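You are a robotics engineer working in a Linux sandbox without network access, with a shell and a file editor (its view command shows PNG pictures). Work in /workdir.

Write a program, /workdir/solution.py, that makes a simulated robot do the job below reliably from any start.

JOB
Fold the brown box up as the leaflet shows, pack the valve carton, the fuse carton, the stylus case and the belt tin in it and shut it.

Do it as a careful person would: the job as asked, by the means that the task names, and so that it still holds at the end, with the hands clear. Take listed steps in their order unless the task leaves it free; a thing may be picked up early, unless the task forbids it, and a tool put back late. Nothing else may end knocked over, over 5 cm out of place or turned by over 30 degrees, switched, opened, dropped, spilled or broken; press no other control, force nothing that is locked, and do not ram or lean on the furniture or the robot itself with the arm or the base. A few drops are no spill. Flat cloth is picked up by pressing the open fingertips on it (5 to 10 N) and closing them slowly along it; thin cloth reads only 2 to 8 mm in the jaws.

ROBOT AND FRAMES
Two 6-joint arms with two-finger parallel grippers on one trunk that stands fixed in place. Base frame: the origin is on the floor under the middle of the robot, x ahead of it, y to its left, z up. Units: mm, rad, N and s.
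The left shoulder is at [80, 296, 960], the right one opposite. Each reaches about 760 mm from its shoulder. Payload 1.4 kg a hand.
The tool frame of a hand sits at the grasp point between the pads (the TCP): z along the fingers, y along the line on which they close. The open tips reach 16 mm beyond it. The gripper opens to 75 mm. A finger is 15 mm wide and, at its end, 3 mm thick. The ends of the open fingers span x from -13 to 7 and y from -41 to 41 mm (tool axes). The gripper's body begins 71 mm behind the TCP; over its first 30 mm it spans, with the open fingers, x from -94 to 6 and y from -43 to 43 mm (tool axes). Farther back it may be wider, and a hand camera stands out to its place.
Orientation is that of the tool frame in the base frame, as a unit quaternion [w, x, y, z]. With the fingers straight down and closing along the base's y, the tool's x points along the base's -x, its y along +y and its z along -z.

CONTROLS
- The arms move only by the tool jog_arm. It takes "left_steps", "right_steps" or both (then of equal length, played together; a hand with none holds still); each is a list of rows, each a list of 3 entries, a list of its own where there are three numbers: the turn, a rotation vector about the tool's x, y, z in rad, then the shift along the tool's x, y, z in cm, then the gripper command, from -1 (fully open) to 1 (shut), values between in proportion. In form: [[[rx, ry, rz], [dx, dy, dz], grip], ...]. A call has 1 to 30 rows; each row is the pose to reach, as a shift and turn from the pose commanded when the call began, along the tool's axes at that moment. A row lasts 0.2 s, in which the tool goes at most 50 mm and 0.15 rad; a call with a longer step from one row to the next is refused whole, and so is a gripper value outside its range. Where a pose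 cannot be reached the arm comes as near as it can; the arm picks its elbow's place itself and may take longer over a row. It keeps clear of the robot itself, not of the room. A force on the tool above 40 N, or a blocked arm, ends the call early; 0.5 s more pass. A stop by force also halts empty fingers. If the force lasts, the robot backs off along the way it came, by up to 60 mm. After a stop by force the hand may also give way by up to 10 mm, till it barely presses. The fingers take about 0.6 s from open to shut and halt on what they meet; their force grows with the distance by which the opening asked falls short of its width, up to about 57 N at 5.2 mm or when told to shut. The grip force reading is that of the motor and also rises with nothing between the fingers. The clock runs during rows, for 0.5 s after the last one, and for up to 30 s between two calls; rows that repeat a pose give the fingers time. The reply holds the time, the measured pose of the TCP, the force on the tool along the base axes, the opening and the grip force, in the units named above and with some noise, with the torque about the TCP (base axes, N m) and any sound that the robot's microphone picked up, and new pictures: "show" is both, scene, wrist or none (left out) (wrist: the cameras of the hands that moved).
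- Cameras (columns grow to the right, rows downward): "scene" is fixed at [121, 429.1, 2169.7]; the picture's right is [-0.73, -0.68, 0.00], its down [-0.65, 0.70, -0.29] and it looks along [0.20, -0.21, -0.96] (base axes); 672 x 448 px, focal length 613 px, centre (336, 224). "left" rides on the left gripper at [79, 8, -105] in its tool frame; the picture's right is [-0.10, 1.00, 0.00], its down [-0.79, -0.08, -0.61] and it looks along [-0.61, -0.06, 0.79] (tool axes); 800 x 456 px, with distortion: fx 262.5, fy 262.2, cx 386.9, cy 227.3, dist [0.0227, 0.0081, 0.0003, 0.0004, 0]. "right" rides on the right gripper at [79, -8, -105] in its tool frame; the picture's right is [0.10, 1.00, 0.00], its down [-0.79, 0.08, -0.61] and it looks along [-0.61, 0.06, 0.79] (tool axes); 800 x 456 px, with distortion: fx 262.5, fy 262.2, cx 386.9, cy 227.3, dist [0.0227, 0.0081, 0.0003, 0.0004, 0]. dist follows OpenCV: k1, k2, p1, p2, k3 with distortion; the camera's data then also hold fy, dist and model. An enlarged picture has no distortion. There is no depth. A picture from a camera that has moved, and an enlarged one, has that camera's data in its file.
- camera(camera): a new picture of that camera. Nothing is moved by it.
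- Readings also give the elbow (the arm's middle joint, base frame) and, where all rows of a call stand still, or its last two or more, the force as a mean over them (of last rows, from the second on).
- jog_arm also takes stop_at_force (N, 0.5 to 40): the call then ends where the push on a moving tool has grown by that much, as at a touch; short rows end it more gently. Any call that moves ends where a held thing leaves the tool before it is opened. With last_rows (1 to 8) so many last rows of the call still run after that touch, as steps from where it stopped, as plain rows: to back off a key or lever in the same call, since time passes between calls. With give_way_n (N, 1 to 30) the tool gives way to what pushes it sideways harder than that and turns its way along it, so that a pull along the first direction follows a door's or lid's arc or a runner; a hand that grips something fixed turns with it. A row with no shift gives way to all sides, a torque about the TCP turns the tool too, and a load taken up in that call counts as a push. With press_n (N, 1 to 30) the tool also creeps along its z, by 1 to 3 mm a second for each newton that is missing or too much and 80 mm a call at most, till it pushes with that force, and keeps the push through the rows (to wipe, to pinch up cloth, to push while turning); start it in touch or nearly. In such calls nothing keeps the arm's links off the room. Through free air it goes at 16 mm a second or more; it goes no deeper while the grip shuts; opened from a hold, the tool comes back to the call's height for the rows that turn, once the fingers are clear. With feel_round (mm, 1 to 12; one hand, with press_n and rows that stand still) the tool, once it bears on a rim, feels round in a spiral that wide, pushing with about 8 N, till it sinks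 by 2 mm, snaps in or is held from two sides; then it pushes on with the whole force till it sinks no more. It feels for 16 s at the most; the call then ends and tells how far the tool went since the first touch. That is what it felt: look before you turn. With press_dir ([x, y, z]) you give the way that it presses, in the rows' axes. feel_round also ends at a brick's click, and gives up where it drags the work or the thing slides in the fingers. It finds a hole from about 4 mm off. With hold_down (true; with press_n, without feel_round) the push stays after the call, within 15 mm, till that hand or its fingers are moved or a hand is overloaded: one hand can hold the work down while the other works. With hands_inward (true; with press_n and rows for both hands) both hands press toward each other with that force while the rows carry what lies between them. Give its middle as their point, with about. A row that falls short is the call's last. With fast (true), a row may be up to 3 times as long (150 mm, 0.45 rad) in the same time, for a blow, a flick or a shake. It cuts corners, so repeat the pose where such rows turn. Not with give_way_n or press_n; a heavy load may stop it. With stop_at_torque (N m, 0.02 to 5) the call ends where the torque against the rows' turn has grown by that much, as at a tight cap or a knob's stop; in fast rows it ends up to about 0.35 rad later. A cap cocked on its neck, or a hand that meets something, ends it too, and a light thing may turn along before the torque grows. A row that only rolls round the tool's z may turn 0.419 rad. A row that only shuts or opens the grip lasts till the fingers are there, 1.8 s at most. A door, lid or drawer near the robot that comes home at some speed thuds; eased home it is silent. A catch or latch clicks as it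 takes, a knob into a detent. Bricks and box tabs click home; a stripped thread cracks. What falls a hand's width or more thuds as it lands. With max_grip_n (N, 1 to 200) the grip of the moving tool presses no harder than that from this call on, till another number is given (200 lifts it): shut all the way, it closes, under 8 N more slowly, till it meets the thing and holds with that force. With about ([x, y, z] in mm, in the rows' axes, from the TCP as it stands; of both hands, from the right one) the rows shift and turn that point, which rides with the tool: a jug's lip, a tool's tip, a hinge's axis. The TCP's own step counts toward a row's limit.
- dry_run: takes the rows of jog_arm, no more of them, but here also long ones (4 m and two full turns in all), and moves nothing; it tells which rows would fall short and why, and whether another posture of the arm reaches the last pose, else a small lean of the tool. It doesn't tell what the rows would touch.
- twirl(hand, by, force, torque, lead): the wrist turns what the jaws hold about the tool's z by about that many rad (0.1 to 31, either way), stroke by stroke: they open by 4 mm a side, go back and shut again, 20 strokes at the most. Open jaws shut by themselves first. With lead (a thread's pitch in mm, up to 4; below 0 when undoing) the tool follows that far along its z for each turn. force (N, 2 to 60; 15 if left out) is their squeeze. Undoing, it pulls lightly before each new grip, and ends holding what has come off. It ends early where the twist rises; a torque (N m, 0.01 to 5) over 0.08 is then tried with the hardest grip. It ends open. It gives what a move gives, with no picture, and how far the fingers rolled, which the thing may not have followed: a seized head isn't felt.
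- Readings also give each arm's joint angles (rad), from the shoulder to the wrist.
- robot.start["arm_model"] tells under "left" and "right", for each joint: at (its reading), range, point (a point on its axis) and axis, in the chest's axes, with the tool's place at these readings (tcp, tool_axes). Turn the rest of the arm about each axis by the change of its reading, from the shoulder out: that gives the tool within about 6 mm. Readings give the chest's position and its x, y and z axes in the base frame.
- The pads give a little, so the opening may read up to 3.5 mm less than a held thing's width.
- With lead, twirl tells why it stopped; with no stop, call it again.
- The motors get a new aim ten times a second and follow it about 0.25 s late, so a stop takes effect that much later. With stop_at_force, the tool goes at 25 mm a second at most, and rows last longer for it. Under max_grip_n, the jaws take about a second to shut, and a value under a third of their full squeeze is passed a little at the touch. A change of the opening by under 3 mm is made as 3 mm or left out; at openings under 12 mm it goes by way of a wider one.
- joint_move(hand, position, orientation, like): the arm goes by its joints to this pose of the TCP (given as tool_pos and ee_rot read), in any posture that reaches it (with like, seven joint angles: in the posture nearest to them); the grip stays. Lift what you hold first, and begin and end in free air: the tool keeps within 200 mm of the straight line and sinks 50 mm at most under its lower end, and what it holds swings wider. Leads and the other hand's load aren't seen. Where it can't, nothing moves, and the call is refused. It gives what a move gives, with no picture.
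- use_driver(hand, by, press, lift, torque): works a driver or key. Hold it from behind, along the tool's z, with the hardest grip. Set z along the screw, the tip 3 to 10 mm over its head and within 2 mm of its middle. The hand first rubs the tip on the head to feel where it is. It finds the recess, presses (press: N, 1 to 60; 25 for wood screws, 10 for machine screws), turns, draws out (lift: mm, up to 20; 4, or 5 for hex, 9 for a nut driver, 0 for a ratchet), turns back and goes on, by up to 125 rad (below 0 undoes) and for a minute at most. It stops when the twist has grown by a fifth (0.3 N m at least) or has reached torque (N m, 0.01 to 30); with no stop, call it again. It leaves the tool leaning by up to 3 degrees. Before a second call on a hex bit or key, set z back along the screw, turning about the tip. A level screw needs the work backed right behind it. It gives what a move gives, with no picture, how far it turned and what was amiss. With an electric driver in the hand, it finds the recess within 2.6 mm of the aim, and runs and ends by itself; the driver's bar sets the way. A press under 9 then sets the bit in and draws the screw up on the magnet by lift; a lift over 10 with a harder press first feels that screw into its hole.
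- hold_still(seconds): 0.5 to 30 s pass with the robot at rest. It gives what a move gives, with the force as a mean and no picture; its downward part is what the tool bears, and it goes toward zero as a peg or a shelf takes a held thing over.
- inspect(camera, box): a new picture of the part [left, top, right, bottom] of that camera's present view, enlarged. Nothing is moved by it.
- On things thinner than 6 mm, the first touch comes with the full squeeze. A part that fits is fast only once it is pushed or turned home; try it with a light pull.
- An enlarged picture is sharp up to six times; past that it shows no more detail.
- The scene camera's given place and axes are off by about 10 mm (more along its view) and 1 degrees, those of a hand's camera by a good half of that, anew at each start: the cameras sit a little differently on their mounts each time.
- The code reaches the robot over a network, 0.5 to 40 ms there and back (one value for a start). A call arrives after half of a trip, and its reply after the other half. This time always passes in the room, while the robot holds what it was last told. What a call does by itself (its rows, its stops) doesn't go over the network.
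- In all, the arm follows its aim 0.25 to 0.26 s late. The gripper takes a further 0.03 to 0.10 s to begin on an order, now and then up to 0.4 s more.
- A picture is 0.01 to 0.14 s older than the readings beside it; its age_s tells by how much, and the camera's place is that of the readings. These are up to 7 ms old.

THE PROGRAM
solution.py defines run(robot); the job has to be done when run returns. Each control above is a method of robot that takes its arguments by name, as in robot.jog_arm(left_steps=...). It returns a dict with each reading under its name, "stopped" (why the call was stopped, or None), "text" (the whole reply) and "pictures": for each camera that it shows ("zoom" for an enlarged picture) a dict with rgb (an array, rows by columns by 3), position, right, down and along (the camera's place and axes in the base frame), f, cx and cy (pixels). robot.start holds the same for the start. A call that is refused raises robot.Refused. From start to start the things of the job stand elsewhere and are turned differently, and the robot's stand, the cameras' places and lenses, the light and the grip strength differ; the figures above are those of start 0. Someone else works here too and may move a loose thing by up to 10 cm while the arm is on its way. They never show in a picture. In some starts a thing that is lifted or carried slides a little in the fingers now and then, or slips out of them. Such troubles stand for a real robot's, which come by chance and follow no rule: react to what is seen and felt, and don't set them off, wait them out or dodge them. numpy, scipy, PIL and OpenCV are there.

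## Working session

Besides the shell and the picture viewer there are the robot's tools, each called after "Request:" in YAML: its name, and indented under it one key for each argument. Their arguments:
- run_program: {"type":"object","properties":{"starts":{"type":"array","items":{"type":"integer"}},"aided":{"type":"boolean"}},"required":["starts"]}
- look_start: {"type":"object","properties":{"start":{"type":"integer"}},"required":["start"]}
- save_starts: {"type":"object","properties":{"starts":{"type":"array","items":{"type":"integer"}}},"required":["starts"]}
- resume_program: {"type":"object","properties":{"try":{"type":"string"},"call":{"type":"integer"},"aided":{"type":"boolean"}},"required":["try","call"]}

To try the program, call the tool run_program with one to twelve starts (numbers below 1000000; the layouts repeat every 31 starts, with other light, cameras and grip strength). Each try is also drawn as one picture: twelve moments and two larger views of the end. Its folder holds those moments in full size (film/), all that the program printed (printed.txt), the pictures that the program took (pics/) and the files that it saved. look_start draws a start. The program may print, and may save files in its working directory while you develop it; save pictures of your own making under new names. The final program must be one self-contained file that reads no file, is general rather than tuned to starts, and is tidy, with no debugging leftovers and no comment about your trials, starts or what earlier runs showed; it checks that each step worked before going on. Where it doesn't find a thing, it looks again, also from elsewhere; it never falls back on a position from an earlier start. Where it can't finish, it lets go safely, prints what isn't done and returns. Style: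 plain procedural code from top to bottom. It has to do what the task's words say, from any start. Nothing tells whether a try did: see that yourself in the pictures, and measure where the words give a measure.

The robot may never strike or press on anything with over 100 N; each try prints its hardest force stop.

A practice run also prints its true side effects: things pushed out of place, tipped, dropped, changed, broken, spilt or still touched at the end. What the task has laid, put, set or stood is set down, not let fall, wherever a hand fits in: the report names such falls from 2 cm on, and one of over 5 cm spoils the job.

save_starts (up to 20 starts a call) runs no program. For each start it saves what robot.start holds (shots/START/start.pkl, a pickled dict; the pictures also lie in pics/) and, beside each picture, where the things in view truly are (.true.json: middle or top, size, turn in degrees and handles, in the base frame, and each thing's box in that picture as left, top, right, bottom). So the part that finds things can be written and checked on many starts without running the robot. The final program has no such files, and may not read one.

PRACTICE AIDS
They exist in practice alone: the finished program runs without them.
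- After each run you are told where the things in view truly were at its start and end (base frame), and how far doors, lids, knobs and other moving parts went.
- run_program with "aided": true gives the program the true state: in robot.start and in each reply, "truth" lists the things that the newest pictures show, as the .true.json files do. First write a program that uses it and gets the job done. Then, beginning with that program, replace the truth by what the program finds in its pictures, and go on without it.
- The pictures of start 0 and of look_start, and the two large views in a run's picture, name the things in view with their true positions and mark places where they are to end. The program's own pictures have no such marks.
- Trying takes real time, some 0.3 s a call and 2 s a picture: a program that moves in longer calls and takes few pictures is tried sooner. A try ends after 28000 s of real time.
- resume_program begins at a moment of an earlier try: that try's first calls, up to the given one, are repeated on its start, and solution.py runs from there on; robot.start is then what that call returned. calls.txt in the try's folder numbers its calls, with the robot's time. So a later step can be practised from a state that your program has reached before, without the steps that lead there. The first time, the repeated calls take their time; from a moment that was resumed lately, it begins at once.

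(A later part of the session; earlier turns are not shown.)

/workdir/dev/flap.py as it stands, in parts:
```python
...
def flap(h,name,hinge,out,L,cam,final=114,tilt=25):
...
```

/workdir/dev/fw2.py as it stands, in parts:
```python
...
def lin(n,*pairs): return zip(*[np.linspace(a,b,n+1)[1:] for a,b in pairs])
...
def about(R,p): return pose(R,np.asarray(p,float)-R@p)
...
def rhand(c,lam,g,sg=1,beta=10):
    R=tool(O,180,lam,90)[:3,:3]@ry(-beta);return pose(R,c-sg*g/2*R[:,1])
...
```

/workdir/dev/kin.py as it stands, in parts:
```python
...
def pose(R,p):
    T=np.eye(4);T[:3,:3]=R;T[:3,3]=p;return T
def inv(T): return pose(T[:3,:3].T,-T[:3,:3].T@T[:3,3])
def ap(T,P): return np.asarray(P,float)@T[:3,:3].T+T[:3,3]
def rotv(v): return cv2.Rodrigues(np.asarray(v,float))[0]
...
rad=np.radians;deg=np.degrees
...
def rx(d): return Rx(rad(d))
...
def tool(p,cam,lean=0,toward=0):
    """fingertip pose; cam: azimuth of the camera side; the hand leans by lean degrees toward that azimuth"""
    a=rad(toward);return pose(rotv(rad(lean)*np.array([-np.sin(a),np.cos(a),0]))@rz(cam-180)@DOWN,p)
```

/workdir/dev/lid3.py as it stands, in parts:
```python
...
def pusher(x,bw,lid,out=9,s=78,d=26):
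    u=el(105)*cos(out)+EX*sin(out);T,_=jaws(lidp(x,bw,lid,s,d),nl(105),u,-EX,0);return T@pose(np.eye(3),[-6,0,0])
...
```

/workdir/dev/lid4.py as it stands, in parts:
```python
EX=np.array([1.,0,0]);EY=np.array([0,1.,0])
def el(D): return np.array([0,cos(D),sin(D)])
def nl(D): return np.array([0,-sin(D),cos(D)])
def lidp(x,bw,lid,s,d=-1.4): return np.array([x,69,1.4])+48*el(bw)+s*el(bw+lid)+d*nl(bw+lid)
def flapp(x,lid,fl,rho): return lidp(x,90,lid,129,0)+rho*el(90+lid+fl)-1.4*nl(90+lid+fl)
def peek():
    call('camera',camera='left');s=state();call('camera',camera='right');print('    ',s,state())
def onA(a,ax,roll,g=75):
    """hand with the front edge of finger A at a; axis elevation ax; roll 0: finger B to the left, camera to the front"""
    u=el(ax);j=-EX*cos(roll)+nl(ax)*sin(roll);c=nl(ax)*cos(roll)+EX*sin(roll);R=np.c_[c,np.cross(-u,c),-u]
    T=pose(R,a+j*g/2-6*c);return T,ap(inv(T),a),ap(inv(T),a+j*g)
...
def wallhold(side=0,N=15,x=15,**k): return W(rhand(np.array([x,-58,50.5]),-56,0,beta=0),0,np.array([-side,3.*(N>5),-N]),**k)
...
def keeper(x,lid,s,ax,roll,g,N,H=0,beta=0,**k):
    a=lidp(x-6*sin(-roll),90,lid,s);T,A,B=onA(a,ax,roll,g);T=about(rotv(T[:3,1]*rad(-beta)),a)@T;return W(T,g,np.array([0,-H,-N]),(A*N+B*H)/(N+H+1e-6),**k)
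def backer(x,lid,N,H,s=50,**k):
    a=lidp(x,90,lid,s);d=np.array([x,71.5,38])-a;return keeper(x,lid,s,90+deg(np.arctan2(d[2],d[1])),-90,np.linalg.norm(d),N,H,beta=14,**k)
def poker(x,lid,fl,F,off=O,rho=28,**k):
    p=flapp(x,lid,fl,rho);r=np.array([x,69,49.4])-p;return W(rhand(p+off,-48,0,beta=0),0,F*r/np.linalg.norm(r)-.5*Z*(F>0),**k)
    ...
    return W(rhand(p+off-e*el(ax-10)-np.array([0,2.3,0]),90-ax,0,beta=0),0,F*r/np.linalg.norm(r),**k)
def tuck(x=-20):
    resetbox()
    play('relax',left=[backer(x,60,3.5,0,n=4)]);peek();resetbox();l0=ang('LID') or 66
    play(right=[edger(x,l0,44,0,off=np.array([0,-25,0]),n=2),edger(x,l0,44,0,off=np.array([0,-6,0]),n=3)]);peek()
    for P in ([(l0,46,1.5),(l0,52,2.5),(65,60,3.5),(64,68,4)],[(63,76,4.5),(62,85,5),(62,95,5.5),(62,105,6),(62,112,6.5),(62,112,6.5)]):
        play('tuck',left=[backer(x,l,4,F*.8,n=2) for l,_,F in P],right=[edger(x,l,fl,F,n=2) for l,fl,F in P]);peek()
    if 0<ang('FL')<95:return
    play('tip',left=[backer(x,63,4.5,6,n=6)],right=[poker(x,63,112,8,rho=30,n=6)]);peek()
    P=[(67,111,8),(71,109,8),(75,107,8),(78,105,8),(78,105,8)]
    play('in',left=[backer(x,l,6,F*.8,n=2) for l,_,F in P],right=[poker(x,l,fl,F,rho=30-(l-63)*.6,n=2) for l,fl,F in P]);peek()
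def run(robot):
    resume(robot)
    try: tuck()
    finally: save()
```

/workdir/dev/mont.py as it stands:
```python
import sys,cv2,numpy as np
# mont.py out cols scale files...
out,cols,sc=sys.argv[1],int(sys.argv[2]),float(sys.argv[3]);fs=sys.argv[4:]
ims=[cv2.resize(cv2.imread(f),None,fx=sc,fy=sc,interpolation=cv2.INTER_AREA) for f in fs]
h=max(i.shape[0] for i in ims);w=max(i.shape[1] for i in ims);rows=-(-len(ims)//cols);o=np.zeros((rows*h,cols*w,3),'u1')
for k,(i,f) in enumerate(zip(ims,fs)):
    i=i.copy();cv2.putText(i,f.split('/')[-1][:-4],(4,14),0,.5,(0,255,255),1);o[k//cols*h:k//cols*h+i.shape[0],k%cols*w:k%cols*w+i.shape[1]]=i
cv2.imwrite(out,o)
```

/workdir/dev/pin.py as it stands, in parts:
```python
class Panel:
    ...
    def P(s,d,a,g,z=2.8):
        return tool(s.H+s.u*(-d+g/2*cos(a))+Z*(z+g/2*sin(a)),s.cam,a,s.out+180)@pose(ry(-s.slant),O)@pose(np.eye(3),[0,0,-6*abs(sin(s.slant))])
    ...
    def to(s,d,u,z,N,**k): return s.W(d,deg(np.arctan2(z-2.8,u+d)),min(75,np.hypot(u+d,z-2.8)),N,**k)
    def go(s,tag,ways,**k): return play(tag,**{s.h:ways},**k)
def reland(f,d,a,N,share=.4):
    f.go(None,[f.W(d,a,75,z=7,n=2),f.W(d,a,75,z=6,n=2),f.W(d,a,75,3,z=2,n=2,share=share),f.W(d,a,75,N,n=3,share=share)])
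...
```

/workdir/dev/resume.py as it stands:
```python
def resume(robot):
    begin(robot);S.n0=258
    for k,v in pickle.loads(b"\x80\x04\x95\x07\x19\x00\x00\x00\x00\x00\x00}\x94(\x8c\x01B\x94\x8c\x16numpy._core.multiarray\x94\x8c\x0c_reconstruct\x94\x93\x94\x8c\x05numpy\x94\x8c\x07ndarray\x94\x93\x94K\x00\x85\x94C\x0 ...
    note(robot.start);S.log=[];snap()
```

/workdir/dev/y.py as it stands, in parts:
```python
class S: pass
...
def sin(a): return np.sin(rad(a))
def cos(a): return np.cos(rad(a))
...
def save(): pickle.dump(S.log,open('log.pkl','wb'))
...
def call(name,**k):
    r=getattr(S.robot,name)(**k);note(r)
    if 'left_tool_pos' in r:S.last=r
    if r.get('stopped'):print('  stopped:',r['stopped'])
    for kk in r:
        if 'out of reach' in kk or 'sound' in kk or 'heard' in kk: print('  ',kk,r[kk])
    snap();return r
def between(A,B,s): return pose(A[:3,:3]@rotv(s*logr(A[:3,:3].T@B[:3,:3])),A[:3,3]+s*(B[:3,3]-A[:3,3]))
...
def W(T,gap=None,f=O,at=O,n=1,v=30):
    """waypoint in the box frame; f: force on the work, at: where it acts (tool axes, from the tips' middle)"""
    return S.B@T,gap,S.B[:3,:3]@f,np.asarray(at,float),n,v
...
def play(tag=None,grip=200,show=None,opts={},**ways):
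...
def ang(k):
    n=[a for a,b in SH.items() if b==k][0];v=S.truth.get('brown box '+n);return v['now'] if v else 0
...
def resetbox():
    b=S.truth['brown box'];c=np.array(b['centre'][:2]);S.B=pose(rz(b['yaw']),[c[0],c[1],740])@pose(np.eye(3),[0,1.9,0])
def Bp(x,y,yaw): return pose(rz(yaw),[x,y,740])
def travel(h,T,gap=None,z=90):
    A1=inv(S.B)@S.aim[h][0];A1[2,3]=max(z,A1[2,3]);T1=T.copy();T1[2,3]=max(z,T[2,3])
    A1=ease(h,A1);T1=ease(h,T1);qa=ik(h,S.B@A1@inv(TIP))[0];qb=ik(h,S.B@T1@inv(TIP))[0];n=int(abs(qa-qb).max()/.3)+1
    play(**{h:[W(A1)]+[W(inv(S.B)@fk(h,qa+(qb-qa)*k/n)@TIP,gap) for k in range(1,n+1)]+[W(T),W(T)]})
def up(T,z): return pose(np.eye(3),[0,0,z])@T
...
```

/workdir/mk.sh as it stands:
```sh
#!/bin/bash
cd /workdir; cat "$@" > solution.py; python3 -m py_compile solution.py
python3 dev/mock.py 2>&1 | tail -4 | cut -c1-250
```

Request:
resume_program:
  try: "064_start2"
  call: 258
  aided: true

```text
start 2: the program ran to its end; ended at 542 s after 18 calls; force stops 0; side effects: spares box lid is still touched; spares box flap is still touched; picture: runs/065_start2/film.png
truly, at the start (base frame, mm): brown box middle [432.0, 160.0, 741.0], turned 8.0 degrees; valve carton middle [302.0, -117.0, 762.0], turned -84.0 degrees; brown box inside top [432.0, 162.0, 743.0], turned 8.0 degrees; fuse carton middle [371.0, -142.0, 762.0], turned -99.0 degrees; stylus case middle [442.0, -107.0, 760.0], turned -78.0 degrees; belt tin middle [516.0, -137.0, 759.0], turned -90.0 degrees; brown box left side middle [313.0, 143.0, 741.0], turned to 0.0 degrees (shut 90.0, open 0.0); brown box left front ear middle [327.0, 49.0, 741.0], turned to -0.0 degrees (shut 90.0, open 0.0); brown box left back ear middle [300.0, 235.0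, 741.0], turned to 0.0 degrees (shut 90.0, open 0.0); brown box front wall middle [446.0, 68.0, 741.0], turned to -0.0 degrees (shut 90.0, open 0.0); brown box wall top middle [449.0, 40.0, 741.0], turned to -0.0 degrees (shut 90.0, open 0.0); brown box back wall middle [419.0, 252.0, 741.0], turned to -0.0 degrees (shut 90.0, open 0.0); brown box inner wall middle [453.0, 14.0, 741.0], turned to -0.0 degrees (shut 90.0, open 0.0); brown box left lid wing middle [298.0, 327.0, 741.0], turned to 0.0 degrees (shut 90.0, open 0.0); putty tin middle [520.0, -375.0, 757.0], turned -100.0 degrees; brown box lid middle [407.0, 339.0, 741.0], turned to -0.0 degrees (shut 90.0, open 0.0)
truly, at the end (base frame, mm): brown box middle [406.0, 117.0, 741.0], turned -40.0 degrees; valve carton middle [302.0, -117.0, 762.0], turned -84.0 degrees; brown box inside top [407.0, 119.0, 743.0], turned -40.0 degrees; fuse carton middle [371.0, -142.0, 762.0], turned -99.0 degrees; stylus case middle [442.0, -107.0, 760.0], turned -78.0 degrees; belt tin middle [516.0, -137.0, 759.0], turned -90.0 degrees; brown box lid flap middle [379.0, 86.0, 827.0], turned to 131.6 degrees (shut 90.0, open 0.0); brown box wall top middle [363.0, 67.0, 790.0], turned to 82.9 degrees (shut 90.0, open 0.0); brown box inner wall middle [366.0, 70.0, 767.0], turned to 96.2 degrees (shut 90.0, open 0.0); brown box front wall middle [361.0, 64.0, 766.0], turned to 89.4 degrees (shut 90.0, open 0.0); brown box back wall middle [450.0, 170.0, 766.0], turned to 90.5 degrees (shut 90.0, open 0.0); brown box lid middle [413.0, 126.0, 818.0], turned to 63.2 degrees (shut 90.0, open 0.0); brown box left back ear middle [394.0, 213.0, 766.0], turned to 90.0 degrees (shut 90.0, open 0.0); brown box left front ear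 middle [311.0, 110.0, 766.0], turned to 89.6 degrees (shut 90.0, open 0.0); brown box left lid wing middle [334.0, 177.0, 803.0], turned to 86.8 degrees (shut 90.0, open 0.0); brown box left side middle [331.0, 179.0, 766.0], turned to 88.8 degrees (shut 90.0, open 0.0)
truly, parts that move: brown box left side turns from 90 (shut) to 0 (open) degrees: 0 at the start, 0 to 88.9 on the way, 88.8 at the end; brown box left front ear turns from 90 (shut) to 0 (open) degrees: -0 at the start, -0 to 89.6 on the way, 89.6 at the end; brown box left back ear turns from 90 (shut) to 0 (open) degrees: 0 at the start, 0 to 90 on the way, 90 at the end; brown box front wall turns from 90 (shut) to 0 (open) degrees: -0 at the start, -0 to 89.5 on the way, 89.4 at the end; brown box wall top turns from 90 (shut) to 0 (open) degrees: -0 at the start, -0 to 82.9 on the way, 82.9 at the end; brown box back wall turns from 90 (shut) to 0 (open) degrees: -0 at the start, -0 to 90.5 on the way, 90.5 at the end; brown box inner wall turns from 90 (shut) to 0 (open) degrees: -0 at the start, -0 to 96.2 on the way, 96.2 at the end; brown box left lid wing turns from 90 (shut) to 0 (open) degrees: 0 at the start, 0 to 86.9 on the way, 86.8 at the end
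#259 relax L d[-6.4  2.8 -7.8] F[-2 -2  2] g58.8/1  LS89 LF90 LB89 RB89 FW89 WT83 IW96 BW88 LID68 LW87 FL43 box419,136,741,y-41,t0
      
      
#265 tuck L d[-5.5 -0.9 -4.6] F[-2  0  2] g58.5/0 R d[ 1.3 -1.9 -1.2] F[ 1 -4  0] g0.0/39  RS89 BW90 LID63 FL68 box418,134,741,y-41,t0
      
#268 tuck L d[-4.4 -3.4 -3.3] F[0 5 2] g58.5/0 R d[ 2.5  4.  -0.3] F[ 0 -1 -1] g0.0/38  LID60 FL121 box418,132,741,y-41,t0
      
#271 tip L d[ -5.2 -12.4  -0.1] F[0 4 4] g58.8/0 R d[ 5.  -2.  -7.4] F[ 0 -1 -6] g0.0/40  LID56 FL116 box411,124,741,y-40,t0
      
#274 in L d[ -2.9 -20.6   5.6] F[0 5 7] g55.9/0 R d[ 5.   2.8 -0.9] F[ 1 -1 -1] g0.0/38  LID63 FL132 box406,117,741,y-40,t0
```

```bash
cd /workdir; python3 dev/res.py 065_start2 276 258; python3 - <<'E'
s=open('dev/lid4.py').read()
s=s[:s.index('def tuck(')]+'''def tuck(x=-20):
    resetbox()
    for l in (70,76,81):
        play('in',left=[backer(x,l,9,4,n=5)],right=[poker(x,l,112,6,rho=26-(l-68)*1.1,n=5)]);peek();resetbox()
    play('free',left=[backer(x,82,10,0,n=4)],right=[poker(x,81,100,0,np.array([0,-12,10]),rho=12,n=4),poker(x,81,100,0,np.array([0,-50,40]),rho=12)]);peek();resetbox()
    play(right=[W(tool([0,-200,140],180,30,-90))])
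    for N in (12,18):
        play('press',left=[keeper(x,90,60,75,-90,75,N,0,beta=14,n=6)]);peek();resetbox()
    T=inv(S.B)@S.aim['left'][0];play('off',left=[W(T,n=5),W(up(T,90),v=10)]);peek();call('hold_still',seconds=8);peek()
def run(robot):
    resume(robot)
    try: tuck()
    finally: save()
'''
open('dev/lid4.py','w').write(s)
E
./mk.sh dev/kin.py dev/y.py dev/ops2.py dev/fw2.py dev/resume.py dev/lid4.py
```

```text
mock ok 8 calls 51 rows
```

Request:
resume_program:
  try: "065_start2"
  call: 276
  aided: true

```text
start 2: the program ran to its end; ended at 566 s after 25 calls; force stops 0; side effects: spares box lid is still touched; picture: runs/066_start2/film.png
truly, at the start (base frame, mm): brown box middle [432.0, 160.0, 741.0], turned 8.0 degrees; valve carton middle [302.0, -117.0, 762.0], turned -84.0 degrees; brown box inside top [432.0, 162.0, 743.0], turned 8.0 degrees; fuse carton middle [371.0, -142.0, 762.0], turned -99.0 degrees; stylus case middle [442.0, -107.0, 760.0], turned -78.0 degrees; belt tin middle [516.0, -137.0, 759.0], turned -90.0 degrees; brown box left side middle [313.0, 143.0, 741.0], turned to 0.0 degrees (shut 90.0, open 0.0); brown box left front ear middle [327.0, 49.0, 741.0], turned to -0.0 degrees (shut 90.0, open 0.0); brown box left back ear middle [300.0, 235.0, 741.0], turned to 0.0 degrees (shut 90.0, open 0.0); brown box front wall middle [446.0, 68.0, 741.0], turned to -0.0 degrees (shut 90.0, open 0.0); brown box wall top middle [449.0, 40.0, 741.0], turned to -0.0 degrees (shut 90.0, open 0.0); brown box back wall middle [419.0, 252.0, 741.0], turned to -0.0 degrees (shut 90.0, open 0.0); brown box inner wall middle [453.0, 14.0, 741.0], turned to -0.0 degrees (shut 90.0, open 0.0); brown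 box left lid wing middle [298.0, 327.0, 741.0], turned to 0.0 degrees (shut 90.0, open 0.0); putty tin middle [520.0, -375.0, 757.0], turned -100.0 degrees; brown box lid middle [407.0, 339.0, 741.0], turned to -0.0 degrees (shut 90.0, open 0.0)
truly, at the end (base frame, mm): brown box middle [381.0, 79.0, 741.0], turned -34.0 degrees; valve carton middle [302.0, -117.0, 762.0], turned -84.0 degrees; brown box inside top [382.0, 81.0, 743.0], turned -34.0 degrees; fuse carton middle [371.0, -142.0, 762.0], turned -99.0 degrees; stylus case middle [442.0, -107.0, 760.0], turned -78.0 degrees; belt tin middle [516.0, -137.0, 759.0], turned -90.0 degrees; brown box lid middle [414.0, 128.0, 841.0], turned to 55.2 degrees (shut 90.0, open 0.0); brown box lid flap middle [386.0, 86.0, 898.0], turned to 54.4 degrees (shut 90.0, open 0.0); brown box left lid wing middle [322.0, 170.0, 835.0], turned to 64.6 degrees (shut 90.0, open 0.0); brown box back wall middle [425.0, 146.0, 763.0], turned to 64.2 degrees (shut 90.0, open 0.0); brown box left back ear middle [360.0, 174.0, 766.0], turned to 87.4 degrees (shut 90.0, open 0.0); brown box right lid wing middle [482.0, 62.0, 834.0], turned to 85.0 degrees (shut 90.0, open 0.0); brown box right back ear middle [477.0, 96.0, 766.0], turned to 87.5 degrees (shut 90.0, open 0.0); brown box wall top middle [345.0, 24.0, 790.0], turned to 83.0 degrees (shut 90.0, open 0.0); brown box left side middle [301.0, 133.0, 766.0], turned to 88.8 degrees (shut 90.0, open 0.0); brown box front wall middle [343.0, 22.0, 766.0], turned to 89.4 degrees (shut 90.0, open 0.0)
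truly, parts that move: brown box left side turns from 90 (shut) to 0 (open) degrees: 0 at the start, 0 to 88.9 on the way, 88.8 at the end; brown box left front ear turns from 90 (shut) to 0 (open) degrees: -0 at the start, -0 to 89.6 on the way, 89.6 at the end; brown box left back ear turns from 90 (shut) to 0 (open) degrees: 0 at the start, 0 to 90.1 on the way, 87.4 at the end; brown box front wall turns from 90 (shut) to 0 (open) degrees: -0 at the start, -0 to 89.4 on the way, 89.4 at the end; brown box wall top turns from 90 (shut) to 0 (open) degrees: -0 at the start, -0 to 83 on the way, 83 at the end; brown box back wall turns from 90 (shut) to 0 (open) degrees: -0 at the start, -0 to 90.5 on the way, 64.2 at the end; brown box inner wall turns from 90 (shut) to 0 (open) degrees: -0 at the start, -0 to 96.2 on the way, 96.1 at the end; brown box left lid wing turns from 90 (shut) to 0 (open) degrees: 0 at the start, 0 to 87.5 on the way, 64.6 at the end
#277 in L d[-5.2 -7.  -0. ] F[-1  2  9] g55.9/1 R d[  3.7  -8.6 -13.7] F[ 0  1 -5] g0.0/39  LS89 LF90 LB90 FW89 WT83 IW96 BW90 LID63 LW87 RW87 FL99 box402,112,741,y-39,t0
      
#280 in L d[-3.9 -2.4  2.5] F[-4  4  9] g55.9/0 R d[  3.3  -9.1 -13.7] F[-1 -3 -2] g0.0/38  LID66 FL91 box400,109,741,y-38,t0
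      
#283 in L d[-2.6  1.3  7.3] F[ 0  7 12] g55.5/0 R d[ 3.  -4.7 -8.7] F[ 0 -2  0] g0.0/38 
      
#286 free L d[-3.2  1.3 -2. ] F[ 1 -2  6] g55.9/1 R d[ 0.1 -0.9 -0.3] F[ 0  3 -2] g0.0/39  LID81 FL57 box398,106,741,y-38,t0
      
#290 press L d[-4.   6.7  0.7] F[ 0  3 13] g74.7/1  RS89 LID85 FL37 box395,102,741,y-38,t0
      
#293 press L d[-4.1 11.9  0.7] F[-1  2 17] g74.7/1  FL31
      
#296 off L d[0.2 1.6 0.2] F[-1 -1 -2] g74.7/0  LB88 BW68 LID56 LW82 FL54 box382,80,741,y-34,t0
      
      RB88 BW64 LW65 RW85
```

```bash
cd /workdir; python3 dev/res.py 065_start2 270 258; python3 - <<'E'
s=open('dev/lid4.py').read()
s=s[:s.index('def tuck(')]+'''def horn(x,y,z,F,lean=24,D=0,**k): return W(rhand(np.array([x,y,z]),-lean,0,beta=0),0,np.array([0,F,-D]),**k)
def tuck(x=-20):
    resetbox()
    play('dip',left=[backer(x,66,5.5,4,n=6)],right=[horn(x,-46,52,6,n=3),horn(x,-48,40,5.5,n=3)]);peek();resetbox()
    play('in',left=[backer(x,74,10,2,n=5)],right=[horn(x,-54,40,2.5,n=5)]);peek();resetbox()
    play('in',left=[backer(x,80,15,0,n=5)],right=[horn(x,-54,40,0,n=5)]);peek();resetbox()
    play('free',left=[backer(x,84,15,0,n=4)],right=[horn(x,-62,56,0,n=4),horn(x,-80,100,0,n=4)]);peek();resetbox()
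    play(right=[W(tool([0,-200,140],180,30,-90))])
    for N in (12,18):
        play('press',left=[keeper(x,90,55,75,-90,75,N,0,beta=14,n=6)]);peek();resetbox()
    T=inv(S.B)@S.aim['left'][0];play('off',left=[W(T,n=5),W(up(T,90),v=10)]);peek();call('hold_still',seconds=8);peek()
def run(robot):
    resume(robot)
    try: tuck()
    finally: save()
'''
open('dev/lid4.py','w').write(s)
E
./mk.sh dev/kin.py dev/y.py dev/ops2.py dev/fw2.py dev/resume.py dev/lid4.py
```

```text
mock ok 8 calls 55 rows
```

Request:
resume_program:
  try: "065_start2"
  call: 270
  aided: true

```text
start 2: the program ran to its end; ended at 562 s after 25 calls; force stops 0; side effects: none; picture: runs/067_start2/film.png
truly, at the start (base frame, mm): brown box middle [432.0, 160.0, 741.0], turned 8.0 degrees; valve carton middle [302.0, -117.0, 762.0], turned -84.0 degrees; brown box inside top [432.0, 162.0, 743.0], turned 8.0 degrees; fuse carton middle [371.0, -142.0, 762.0], turned -99.0 degrees; stylus case middle [442.0, -107.0, 760.0], turned -78.0 degrees; belt tin middle [516.0, -137.0, 759.0], turned -90.0 degrees; brown box left side middle [313.0, 143.0, 741.0], turned to 0.0 degrees (shut 90.0, open 0.0); brown box left front ear middle [327.0, 49.0, 741.0], turned to -0.0 degrees (shut 90.0, open 0.0); brown box left back ear middle [300.0, 235.0, 741.0], turned to 0.0 degrees (shut 90.0, open 0.0); brown box front wall middle [446.0, 68.0, 741.0], turned to -0.0 degrees (shut 90.0, open 0.0); brown box wall top middle [449.0, 40.0, 741.0], turned to -0.0 degrees (shut 90.0, open 0.0); brown box back wall middle [419.0, 252.0, 741.0], turned to -0.0 degrees (shut 90.0, open 0.0); brown box inner wall middle [453.0, 14.0, 741.0], turned to -0.0 degrees (shut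 90.0, open 0.0); brown box left lid wing middle [298.0, 327.0, 741.0], turned to 0.0 degrees (shut 90.0, open 0.0); putty tin middle [520.0, -375.0, 757.0], turned -100.0 degrees; brown box lid middle [407.0, 339.0, 741.0], turned to -0.0 degrees (shut 90.0, open 0.0)
truly, at the end (base frame, mm): brown box middle [402.0, 116.0, 741.0], turned -40.0 degrees; valve carton middle [302.0, -117.0, 762.0], turned -84.0 degrees; brown box inside top [403.0, 117.0, 743.0], turned -40.0 degrees; fuse carton middle [371.0, -142.0, 762.0], turned -99.0 degrees; stylus case middle [442.0, -107.0, 760.0], turned -78.0 degrees; belt tin middle [516.0, -137.0, 759.0], turned -90.0 degrees; brown box lid middle [405.0, 120.0, 786.0], turned to 93.8 degrees (shut 90.0, open 0.0); brown box back wall middle [447.0, 169.0, 766.0], turned to 89.2 degrees (shut 90.0, open 0.0); brown box left back ear middle [392.0, 211.0, 766.0], turned to 89.5 degrees (shut 90.0, open 0.0); brown box left lid wing middle [334.0, 179.0, 768.0], turned to 87.8 degrees (shut 90.0, open 0.0); brown box left side middle [328.0, 178.0, 766.0], turned to 89.7 degrees (shut 90.0, open 0.0); brown box wall top middle [359.0, 66.0, 790.0], turned to 83.2 degrees (shut 90.0, open 0.0); brown box lid flap middle [364.0, 71.0, 763.0], turned to 86.2 degrees (shut 90.0, open 0.0); brown box inner wall middle [361.0, 68.0, 767.0], turned to 95.9 degrees (shut 90.0, open 0.0); brown box front wall middle [357.0, 63.0, 766.0], turned to 89.4 degrees (shut 90.0, open 0.0); brown box left front ear middle [308.0, 109.0, 766.0], turned to 89.6 degrees (shut 90.0, open 0.0)
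truly, parts that move: brown box left side turns from 90 (shut) to 0 (open) degrees: 0 at the start, 0 to 89.7 on the way, 89.7 at the end; brown box left front ear turns from 90 (shut) to 0 (open) degrees: -0 at the start, -0 to 89.6 on the way, 89.6 at the end; brown box left back ear turns from 90 (shut) to 0 (open) degrees: 0 at the start, 0 to 91.1 on the way, 89.5 at the end; brown box front wall turns from 90 (shut) to 0 (open) degrees: -0 at the start, -0 to 89.5 on the way, 89.4 at the end; brown box wall top turns from 90 (shut) to 0 (open) degrees: -0 at the start, -0 to 83.2 on the way, 83.2 at the end; brown box back wall turns from 90 (shut) to 0 (open) degrees: -0 at the start, -0 to 90.5 on the way, 89.2 at the end; brown box inner wall turns from 90 (shut) to 0 (open) degrees: -0 at the start, -0 to 96.2 on the way, 95.9 at the end; brown box left lid wing turns from 90 (shut) to 0 (open) degrees: 0 at the start, 0 to 87.8 on the way, 87.8 at the end
#271 dip L d[-5.5 -1.7 -4.7] F[3 7 4] g58.5/0 R d[2.7 2.2 5.6] F[0 2 0] g0.0/39  LS89 RS89 LF90 LB90 FW89 WT83 IW96 BW90 LID67 LW87 FL120 box417,130,741,y-41,t0
      
#274 in L d[-5.4 -0.  -2.7] F[0 4 8] g55.9/1 R d[ 1.2 -1.6 -3.6] F[0 1 0] g0.0/38  LID71 FL110 box415,129,741,y-41,t0
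      
#277 in L d[-5.   5.9 -7.2] F[-1  1 12] g56.2/2 R d[ 1.7  0.1 -3.4] F[-1 -4  0] g0.0/38  BW87 LID87 FL112
      
#280 free L d[-7.3 -4.6 -7.6] F[ 2 -2  8] g56.2/2 R d[ 1.3 -2.5 -1.8] F[0 3 0] g0.0/39  LID91 FL89 box405,120,741,y-41,t0
      
#284 press L d[-5.5  7.7 -4.6] F[ 1  3 11] g75.1/0  BW89 LID94 FL86 box403,118,741,y-41,t0
      
#287 press L d[-5.5 10.5 -4.4] F[-1  2 14] g75.1/0 
      
#290 off L d[-0.2  1.4 -0.4] F[-1  1 -1] g75.1/0  box402,116,741,y-40,t0
```

```bash
cd /workdir
cp dev/lid4.py dev/lid4_ok.py; ls runs/067_start2/pics | tail -4;  python3 dev/mont.py pics/m.png 2 0.9 $(ls runs/067_start2/pics/*.png | tail -2)
```

```text
357_left.json
357_left.png
358_right.json
358_right.png
```

View /workdir/pics/m.png

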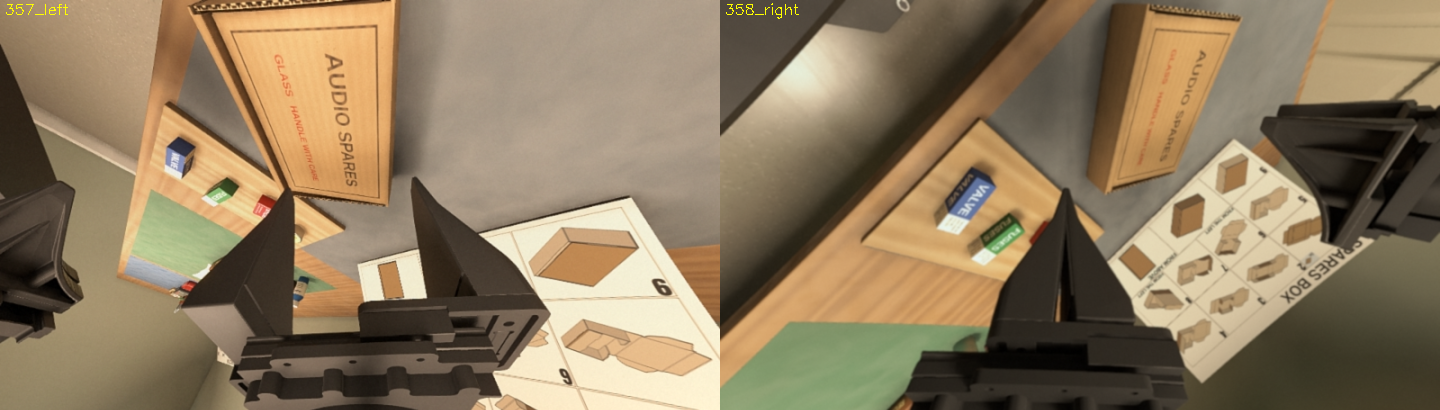

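```bash
cd /workdir; cat runs/059_start2/printed.txt | cut -c1-170 | head -40; sed -n 205,226p runs/059_start2/calls.txt; cat runs/061_start2/printed.txt | cut -c1-200
```

```text
#193 shut L d[2.  0.9 0.3] F[ 2  1 -1] g2.2/50  LS91 LB77 RB77 LW77 RW43 FL55 box385,147,745,y-21,t2
#194 carry L d[3.4 1.1 0.9] F[2 1 0] g2.2/50  LW75 box325,157,744,y-18,t2
#195 fold L d[ 0.3 -0.2 -0.6] F[-5 -2  2] g2.2/50  LW125 box329,158,744,y-19,t1
      LW64 box321,157,742,y-19,t0
#200 crease L d[-22.5  -0.6  -0.3] F[-1  3 17] g28.1/0  LW95 box326,153,742,y-21,t0
#201 ease L d[-13.7  -0.3   1.2] F[ 1  2 13] g70.7/0  LW64
#202 off L d[-2.2 -1.6 -0.2] F[ 5  2 -1] g74.0/0 
     
#206 shut L d[-3.3 -0.5  1.8] F[-2 -1 -1] g2.2/40  RS89 RW79 box328,151,742,y-21,t0
#207 fold L d[1.  1.2 1.8] F[1 1 2] g2.2/39  RW128 box331,150,742,y-22,t0
      RW66 box333,151,742,y-21,t0
#212 crease L d[ 8.9 -0.3 -3.3] F[-1 -2 16] g27.8/0  RW166
#213 ease L d[ 3.  -0.6 -1.9] F[-3 -1 11] g69.9/0  RW85
#214 off L d[-0.1  0.4  0.5] F[ 1  1 -1] g74.4/0 
     
#217 grip L d[-2.3  0.9 -3.2] F[-1  1  1] g8.9/50  FW90 WT84 box336,157,742,y-21,t0
#218 carry L d[-0.1 -1.1 -1.1] F[ 0 -1  0] g8.9/50  box388,149,744,y2,t0
#219 tip L d[-3.   0.6 -4.4] F[2 0 7] g8.9/50  LS89 LB89 RB89 WT81 BW86 LID18 box386,212,810,y5,t86
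#220 down L d[-1.5 -1.1  0. ] F[-5  3  1] g8.9/50  LB84 RB84 BW33 box386,157,773,y3,t25
#221 tip L d[-5.  -0.5 -4.1] F[-5  0  9] g8.9/51  LB89 RB89 BW84 box384,212,810,y4,t84
#222 down L d[-2.2 -0.3 -0.9] F[-2  3 -1] g8.9/50  LB84 RB84 BW34 box388,152,745,y3,t2
#223 carry L d[-3.2  0.7 -1.2] F[ 1 -2  0] g8.9/50  box410,139,744,y-35,t2
#224 let L d[ 0.4 -1.1  0.1] F[-3  0 -3] g30.0/0  IW98 box410,140,741,y-35,t0
205 438.2 s jog_arm
206 440.7 s jog_arm
207 443.1 s jog_arm
208 448.0 s jog_arm
209 448.0 s camera
210 450.0 s jog_arm
211 452.5 s jog_arm
212 455.8 s jog_arm
213 458.5 s jog_arm
214 460.2 s jog_arm
215 460.2 s camera
216 464.4 s jog_arm
217 467.3 s jog_arm
218 469.1 s jog_arm
219 474.0 s jog_arm
220 476.8 s jog_arm
221 480.7 s jog_arm
222 484.2 s jog_arm
223 487.6 s jog_arm
224 490.7 s jog_arm
#228 hold R d[-0.2 -1.2 -5.6] F[ 0  0 10] g0.0/38  LS89 RS89 LB84 RB84 FW90 WT82 IW97 LID17 LW64 FL55 box410,140,741,y-35,t0
#229 raise L d[-2.5 -4.6 -2.5] F[2 3 2] g74.7/0  LB89 LID34 RW85
      
#232 roll L d[-2.5 -6.7 -2.8] F[0 1 1] g75.1/0  LF90
      
#235 wing L d[ 6.1 -3.7  1.7] F[-8  1 -1] g75.1/0 R d[-3.4  0.5 -5.8] F[ 4 -2 10] g0.0/38  LW94 box425,143,753,y-43,t10
      
#238 down L d[4.3 6.6 3.8] F[-2  3  3] g75.1/0  LID59 LW91 RW87 FL50
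      
#241 loose L d[7.1 4.  3. ] F[-1  1  2] g75.1/1 R d[ 0.1  0.9 -5.9] F[ 1 -1 10] g0.0/38  LW87 FL48
      
```

```bash
cd /workdir; python3 dev/res.py 059_start2 215 190; cat > dev/e24.py <<'E'
def flat2(f,t0,d=46,N=19,push=4,times=2,rho=25):
    d0=75-6-f.L*cos(t0)-6;travel(f.h,f.P(d0,6,75,48),75,z=55)
    f.go(None,[f.W(d0,6,75,z=9,v=12),f.W(d,6,75,z=7,n=3)]);reland(f,d,6,N,1)
    for c in range(times):
        path=[]
        for th in np.arange(t0,121,(120-t0)/8):
            a=np.interp(th,[t0,120],[6,31]);g=d*cos(a)+f.L*cos(th-a) if th-a<90 else d*sin(th)/sin(th-a)
            path.append((d,a,g))
        ways=[f.W(*p,N,push) for p in path]+[f.to(d,rho*cos(th)+1.4*sin(th),1.4+rho*sin(th)-1.4*cos(th),N,push=push) for th in (130,140,150)]
        f.go('crease',ways+[f.to(d+3,-26,9,N,share=0),f.to(d+10,-27,6,N,share=-.5),f.to(d+10,-27,4,N+2,share=-1,n=3)])
        f.go('ease',[f.to(d+5,-26,9,N,share=0)]+[f.to(d,u,z,N*.8) for u,z in ((-22,13),(-14,21),(-4,24),(8,22))]+[f.W(d,8,72,N*.6,n=3)])
        t0=max(t0,ang(f.key))
        if c<times-1:reland(f,d,6,N,1)
    f.go('off',[f.W(d,8,72,0,n=2),f.W(d,8,72,z=55,v=15)]);resetbox()
def backwall(B2,top=84):
    T=rhand(np.array([0,-65.5,26]),0,0,beta=20);travel('left',up(T,42),40,z=90);play('grip',left=[W(T,v=12),W(T),W(T,0),W(T,n=3)])
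    A=S.B;B=Bp(385,150,3);play('carry',left=[W(inv(A)@between(A,B,k/6)@T) for k in range(1,7)]);S.B=B
    def way(a,N):
        U=about(rx(-a),[0,69,1.4])@T;return W(U,0,-N*Z,ap(inv(U),[0,112,0]))
    play('tip',left=[way(a,min(12,a)) for a in np.r_[4:top+1:4,top]])
    play('down',left=[way(a,max(0,(a-40)/4)) for a in np.arange(top,-1,-6)])
    A=S.B;B=B2;play('carry',left=[W(inv(A)@between(A,B,k/14)@T) for k in range(1,15)]);S.B=B
    play('let',left=[W(T,n=2),W(T,30,n=3),W(up(T,45),v=15)],show='both');resetbox()
def run(robot):
    resume(robot);resetbox()
    try:
        flat2(Panel('LW',[-92.2,190],180,41,270),64);peek()
        backwall(Bp(400,150,-30))
    finally: save()
E
./mk.sh dev/kin.py dev/y.py dev/ops2.py dev/fw2.py dev/resume.py dev/pin.py dev/e24.py
```

```text
mock ok 16 calls 193 rows
```

Request:
resume_program:
  try: "059_start2"
  call: 215
  aided: true

```text
start 2: the program ran to its end; ended at 508 s after 17 calls; force stops 0; side effects: none; picture: runs/068_start2/film.png
truly, at the start (base frame, mm): brown box middle [432.0, 160.0, 741.0], turned 8.0 degrees; valve carton middle [302.0, -117.0, 762.0], turned -84.0 degrees; brown box inside top [432.0, 162.0, 743.0], turned 8.0 degrees; fuse carton middle [371.0, -142.0, 762.0], turned -99.0 degrees; stylus case middle [442.0, -107.0, 760.0], turned -78.0 degrees; belt tin middle [516.0, -137.0, 759.0], turned -90.0 degrees; brown box left side middle [313.0, 143.0, 741.0], turned to 0.0 degrees (shut 90.0, open 0.0); brown box left front ear middle [327.0, 49.0, 741.0], turned to -0.0 degrees (shut 90.0, open 0.0); brown box left back ear middle [300.0, 235.0, 741.0], turned to 0.0 degrees (shut 90.0, open 0.0); brown box front wall middle [446.0, 68.0, 741.0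], turned to -0.0 degrees (shut 90.0, open 0.0); brown box wall top middle [449.0, 40.0, 741.0], turned to -0.0 degrees (shut 90.0, open 0.0); brown box back wall middle [419.0, 252.0, 741.0], turned to -0.0 degrees (shut 90.0, open 0.0); brown box inner wall middle [453.0, 14.0, 741.0], turned to -0.0 degrees (shut 90.0, open 0.0); brown box left lid wing middle [298.0, 327.0, 741.0], turned to 0.0 degrees (shut 90.0, open 0.0); putty tin middle [520.0, -375.0, 757.0], turned -100.0 degrees; brown box lid middle [407.0, 339.0, 741.0], turned to -0.0 degrees (shut 90.0, open 0.0)
truly, at the end (base frame, mm): brown box middle [400.0, 148.0, 741.0], turned -29.0 degrees; valve carton middle [302.0, -117.0, 762.0], turned -84.0 degrees; brown box inside top [401.0, 150.0, 743.0], turned -29.0 degrees; fuse carton middle [371.0, -142.0, 762.0], turned -99.0 degrees; stylus case middle [442.0, -107.0, 760.0], turned -78.0 degrees; belt tin middle [516.0, -137.0, 759.0], turned -90.0 degrees; brown box wall top middle [368.0, 90.0, 790.0], turned to 82.3 degrees (shut 90.0, open 0.0); brown box inner wall middle [370.0, 94.0, 767.0], turned to 96.7 degrees (shut 90.0, open 0.0); brown box front wall middle [367.0, 87.0, 766.0], turned to 89.4 degrees (shut 90.0, open 0.0); brown box left side middle [316.0, 195.0, 766.0], turned to 89.0 degrees (shut 90.0, open 0.0); brown box right side middle [485.0, 101.0, 766.0], turned to 89.0 degrees (shut 90.0, open 0.0); brown box left back ear middle [373.0, 242.0, 766.0], turned to 83.6 degrees (shut 90.0, open 0.0); brown box right back ear middle [495.0, 174.0, 766.0], turned to 83.6 degrees (shut 90.0, open 0.0); brown box back wall middle [444.0, 226.0, 755.0], turned to 32.6 degrees (shut 90.0, open 0.0); order board middle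 [416.0, -127.0, 745.0], turned -90.0 degrees; brown box lid middle [474.0, 280.0, 816.0], turned to 16.5 degrees (shut 90.0, open 0.0)
truly, parts that move: brown box left side turns from 90 (shut) to 0 (open) degrees: 0 at the start, 0 to 135 on the way, 89 at the end; brown box left front ear turns from 90 (shut) to 0 (open) degrees: -0 at the start, -0.9 to 140.9 on the way, 89.8 at the end; brown box left back ear turns from 90 (shut) to 0 (open) degrees: 0 at the start, -0.9 to 140.1 on the way, 83.6 at the end; brown box front wall turns from 90 (shut) to 0 (open) degrees: -0 at the start, -2.9 to 90.9 on the way, 89.4 at the end; brown box wall top turns from 90 (shut) to 0 (open) degrees: -0 at the start, -0.2 to 99 on the way, 82.3 at the end; brown box back wall turns from 90 (shut) to 0 (open) degrees: -0 at the start, -0.6 to 86.8 on the way, 32.6 at the end; brown box inner wall turns from 90 (shut) to 0 (open) degrees: -0 at the start, -0 to 109.4 on the way, 96.7 at the end; brown box left lid wing turns from 90 (shut) to 0 (open) degrees: 0 at the start, 0 to 172 on the way, 95.1 at the end
#219 crease L d[-15.8  -1.4  -1.4] F[ 0  2 20] g28.5/0  LS91 RS89 LB77 RB77 LW170 RW85 FL55 box333,152,742,y-21,t0
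#220 ease L d[-7.4 -0.4 -0.1] F[ 2  1 11] g71.8/0  LW90
#222 crease L d[-13.7  -2.   -1.7] F[ 2  2 16] g28.1/0  LW172
#223 ease L d[-4.3 -0.6 -0.1] F[ 4  2 10] g71.8/0  LW95
#224 off L d[-0.6  0.9  0.9] F[ 0 -1 -2] g71.8/0 
     
#227 grip L d[-0.8  0.6 -0.8] F[ 1 -1  2] g8.9/50  LF90 RF90 FW90 WT84 IW97 box336,158,742,y-21,t0
#228 carry L d[-1.  -1.7 -1.9] F[-5  2  1] g8.9/50  box387,151,743,y3,t0
#229 tip L d[-3.2 -0.6 -4.1] F[2 1 8] g8.9/50  LS89 LB89 WT82 IW98 BW87 LID18 box386,206,810,y5,t87
#230 down L d[-2.2 -0.1  2. ] F[-4  4  2] g8.9/50  LB84 RB84 BW34 box387,151,746,y3,t3
#231 carry L d[-2.  -2.4  3.9] F[-2 -1  4] g8.9/50  box401,146,747,y-30,t3
#232 let L d[ 0.8 -1.1  0.8] F[ 3 -2 -3] g29.6/0  IW97 box400,148,741,y-29,t0
```

```bash
cd /workdir; python3 dev/res.py 068_start2 232 215; python3 - <<'E'
s=open('dev/lid4.py').read()
s=s[:s.index('def tuck(')]+'''def pusher(x,bw,lid,s,f,g=0,ax=55,beta=14,**k):
    D=bw+lid;a=lidp(x,bw,lid,s) if D>ax+10 else lidp(x,bw,lid,129)-(129-s)*el(ax+10)
    a=a+2.3*cos(np.clip(D-ax-10,0,90))*EY;T,A,B=onA(a+6*EX,ax,-90,g);T=about(rotv(T[:3,1]*rad(-beta)),a)@T;return W(T,g,f,A,**k)
def tuck(x=-10):
    resetbox();b0,l0=33,17
    T0=inv(S.B)@pusher(x,b0,l0,105,O)[0];T0[1,3]+=22;travel('left',T0,0,z=200)
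    T=inv(S.B)@wallhold(x=x)[0];travel('right',up(T,25),0);play(right=[W(up(T,8),0,n=2),W(T,n=3),wallhold(N=4,x=x,n=2)]);play('hold',right=[wallhold(x=x,n=5)])
    play('raise',left=[pusher(x,a,b,s,F*nl(max(a+b,65)+10)) for a,b,s,F in lin(14,(b0,90),(l0,30),(105,76),(1.5,2.6))]);peek()
    play('lower',left=[pusher(x,90,b,s,F*el(d),g) for b,s,F,d,g in lin(10,(30,58),(76,50),(2.6,4.2),(220,268),(0,60))]+[backer(x,58,4.2,0,n=3)]);peek();resetbox()
    T=inv(S.B)@S.aim['right'][0];play('unload',right=[W(T,n=4),W(up(T,7),n=2),W(pose(np.eye(3),[0,-55,14])@T,v=15)]);peek();resetbox()
    if 0<ang('LID')<45:return
    P=[(46,1),(54,2),(62,3),(70,3.8),(78,4.4),(86,4.8),(94,5.2)]
    def tipat(fl):
        p=flapp(x,64,fl,39.6);return p[1]-2,max(57,p[2]-14)
    play(right=[horn(x,-118,tipat(46)[1],0,n=2),horn(x,-104,tipat(46)[1],0,n=2)]);peek()
    play('tuck',left=[backer(x,60,4.2,F*.7,n=2) for _,F in P],right=[horn(x,*tipat(fl),F,D=F*.22,n=2) for fl,F in P]);peek()
    play('dip',left=[backer(x,64,5.5,4,n=7)],right=[horn(x,-49,56,5.5,n=4),horn(x,-50,42,5.5,n=3)]);peek();resetbox()
    play('in',left=[backer(x,74,10,1,n=4),backer(x,80,14,0,n=4)],right=[horn(x,-54,42,2,n=4),horn(x,-54,42,0,n=4)]);peek();resetbox()
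    play('free',left=[backer(x,86,12,0,n=4)],right=[horn(x,-62,58,0,n=4),horn(x,-80,100,0,n=4)]);peek();resetbox()
    T=inv(S.B)@S.aim['left'][0];play('off',left=[W(T,n=5),W(up(T,90),v=10)]);peek();call('hold_still',seconds=15);peek()
def run(robot):
    resume(robot)
    try: tuck()
    finally: save()
'''
open('dev/lid4.py','w').write(s)
E
./mk.sh dev/kin.py dev/y.py dev/ops2.py dev/fw2.py dev/resume.py dev/lid4.py
```

```text
  File "/workdir/solution.py", line 76, in command
    if e<-.03:raise RuntimeError(f'ik short {h} {e:.2f} {T[:3,3]} {deg(q)}')
              ^^^^^^^^^^^^^^^^^^^^^^^^^^^^^^^^^^^^^^^^^^^^^^^^^^^^^^^^^^^^^^
RuntimeError: ik short left -0.14 [506.  330.2 869.6] [-14.2  68.2  25.9  96.3  54.5 -44.8]
```

```bash
cd /workdir; sed -i 's/ax=55,beta=14,\*\*k):/ax=55,**k):/; s/^    D=bw+lid;a=lidp(x,bw,lid,s) if/    D=bw+lid;beta=np.interp(D,[50,120],[27,14]);a=lidp(x,bw,lid,s) if/' dev/lid4.py; ./mk.sh dev/kin.py dev/y.py dev/ops2.py dev/fw2.py dev/resume.py dev/lid4.py;  sed -i "s/if 0<ang('LID')<45:return/if 20<ang('LID')<45:return/" dev/lid4.py; ./mk.sh dev/kin.py dev/y.py dev/ops2.py dev/fw2.py dev/resume.py dev/lid4.py
```

```text
mock ok 13 calls 150 rows
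mock ok 13 calls 150 rows
```

Request:
resume_program:
  try: "068_start2"
  call: 232
  aided: true

```text
start 2: the program ran to its end; ended at 561 s after 34 calls; force stops 0; side effects: none; picture: runs/069_start2/film.png
truly, at the start (base frame, mm): brown box middle [432.0, 160.0, 741.0], turned 8.0 degrees; valve carton middle [302.0, -117.0, 762.0], turned -84.0 degrees; brown box inside top [432.0, 162.0, 743.0], turned 8.0 degrees; fuse carton middle [371.0, -142.0, 762.0], turned -99.0 degrees; stylus case middle [442.0, -107.0, 760.0], turned -78.0 degrees; belt tin middle [516.0, -137.0, 759.0], turned -90.0 degrees; brown box left side middle [313.0, 143.0, 741.0], turned to 0.0 degrees (shut 90.0, open 0.0); brown box left front ear middle [327.0, 49.0, 741.0], turned to -0.0 degrees (shut 90.0, open 0.0); brown box left back ear middle [300.0, 235.0, 741.0], turned to 0.0 degrees (shut 90.0, open 0.0); brown box front wall middle [446.0, 68.0, 741.0], turned to -0.0 degrees (shut 90.0, open 0.0); brown box wall top middle [449.0, 40.0, 741.0], turned to -0.0 degrees (shut 90.0, open 0.0); brown box back wall middle [419.0, 252.0, 741.0], turned to -0.0 degrees (shut 90.0, open 0.0); brown box inner wall middle [453.0, 14.0, 741.0], turned to -0.0 degrees (shut 90.0, open 0.0); brown box left lid wing middle [298.0, 327.0, 741.0], turned to 0.0 degrees (shut 90.0, open 0.0); putty tin middle [520.0, -375.0, 757.0], turned -100.0 degrees; brown box lid middle [407.0, 339.0, 741.0], turned to -0.0 degrees (shut 90.0, open 0.0)
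truly, at the end (base frame, mm): brown box middle [383.0, 140.0, 741.0], turned -30.0 degrees; valve carton middle [302.0, -117.0, 762.0], turned -84.0 degrees; brown box inside top [384.0, 142.0, 743.0], turned -30.0 degrees; fuse carton middle [371.0, -142.0, 762.0], turned -99.0 degrees; stylus case middle [442.0, -107.0, 760.0], turned -78.0 degrees; belt tin middle [516.0, -137.0, 759.0], turned -90.0 degrees; brown box wall top middle [351.0, 83.0, 790.0], turned to 84.2 degrees (shut 90.0, open 0.0); brown box lid flap middle [355.0, 90.0, 772.0], turned to 87.7 degrees (shut 90.0, open 0.0); brown box front wall middle [349.0, 80.0, 766.0], turned to 89.4 degrees (shut 90.0, open 0.0); brown box inner wall middle [353.0, 86.0, 767.0], turned to 95.0 degrees (shut 90.0, open 0.0); brown box lid middle [387.0, 147.0, 790.0], turned to 91.8 degrees (shut 90.0, open 0.0); brown box back wall middle [418.0, 201.0, 766.0], turned to 87.3 degrees (shut 90.0, open 0.0); brown box left back ear middle [356.0, 232.0, 766.0], turned to 89.5 degrees (shut 90.0, open 0.0); brown box left lid wing middle [307.0, 189.0, 773.0], turned to 94.5 degrees (shut 90.0, open 0.0); brown box left side middle [299.0, 189.0, 766.0], turned to 89.1 degrees (shut 90.0, open 0.0); brown box right side middle [468.0, 92.0, 766.0], turned to 89.1 degrees (shut 90.0, open 0.0)
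truly, parts that move: brown box left side turns from 90 (shut) to 0 (open) degrees: 0 at the start, 0 to 90.9 on the way, 89.1 at the end; brown box left front ear turns from 90 (shut) to 0 (open) degrees: -0 at the start, -0 to 89.6 on the way, 89.6 at the end; brown box left back ear turns from 90 (shut) to 0 (open) degrees: 0 at the start, 0 to 90 on the way, 89.5 at the end; brown box front wall turns from 90 (shut) to 0 (open) degrees: -0 at the start, -0 to 90.6 on the way, 89.4 at the end; brown box wall top turns from 90 (shut) to 0 (open) degrees: -0 at the start, -0 to 84.2 on the way, 84.2 at the end; brown box back wall turns from 90 (shut) to 0 (open) degrees: -0 at the start, -0.5 to 90.5 on the way, 87.3 at the end; brown box inner wall turns from 90 (shut) to 0 (open) degrees: -0 at the start, -0 to 96.7 on the way, 95 at the end; brown box left lid wing turns from 90 (shut) to 0 (open) degrees: 0 at the start, 0 to 172 on the way, 94.5 at the end
#236 hold R d[-1.  -0.9 -5.6] F[-1 -7 15] g0.0/38  LS89 RS89 LB84 FW91 WT83 IW96 LID16 LW95 RW85 FL55 box400,148,741,y-29,t0
#237 raise L d[-2.2 -5.  -1.6] F[-3 -2  1] g0.0/38  LB89 BW87 LID36
      
#240 lower L d[ 5.5  4.7 -1.8] F[-1 -2  3] g59.6/1  RB90 BW90 LID55 RW87
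      
#243 unload R d[-0.8 -2.1 -1.6] F[ 0  2 -2] g0.0/39 
      
      
#249 tuck L d[ 0.5 -1.5 -3.3] F[1 4 2] g59.6/0 R d[0.9 5.9 3.5] F[ 1 -6  0] g0.0/38  LF90 LID58 FL97 box395,146,741,y-29,t0
      
#252 dip L d[ 0.8 -1.7 -3.3] F[-2  1  4] g59.6/0 R d[0.3 6.2 6.5] F[ 1 -1  1] g0.0/39  LID62 FL123
      
#255 in L d[4.5 6.6 3.9] F[ 1  2 13] g57.0/2 R d[ 2.1 -0.2 -5.2] F[-2 -3  1] g0.0/38  LID69 FL108
      
#258 free L d[-0.9  1.3 -4.2] F[1 0 7] g54.0/1 R d[-1.5 -3.  -1.6] F[1 2 0] g0.0/38  BW87 LID91 FL88 box383,140,741,y-30,t0
      
#261 off L d[0.5 0.2 0.7] F[ 0 -1 -1] g53.6/0
```

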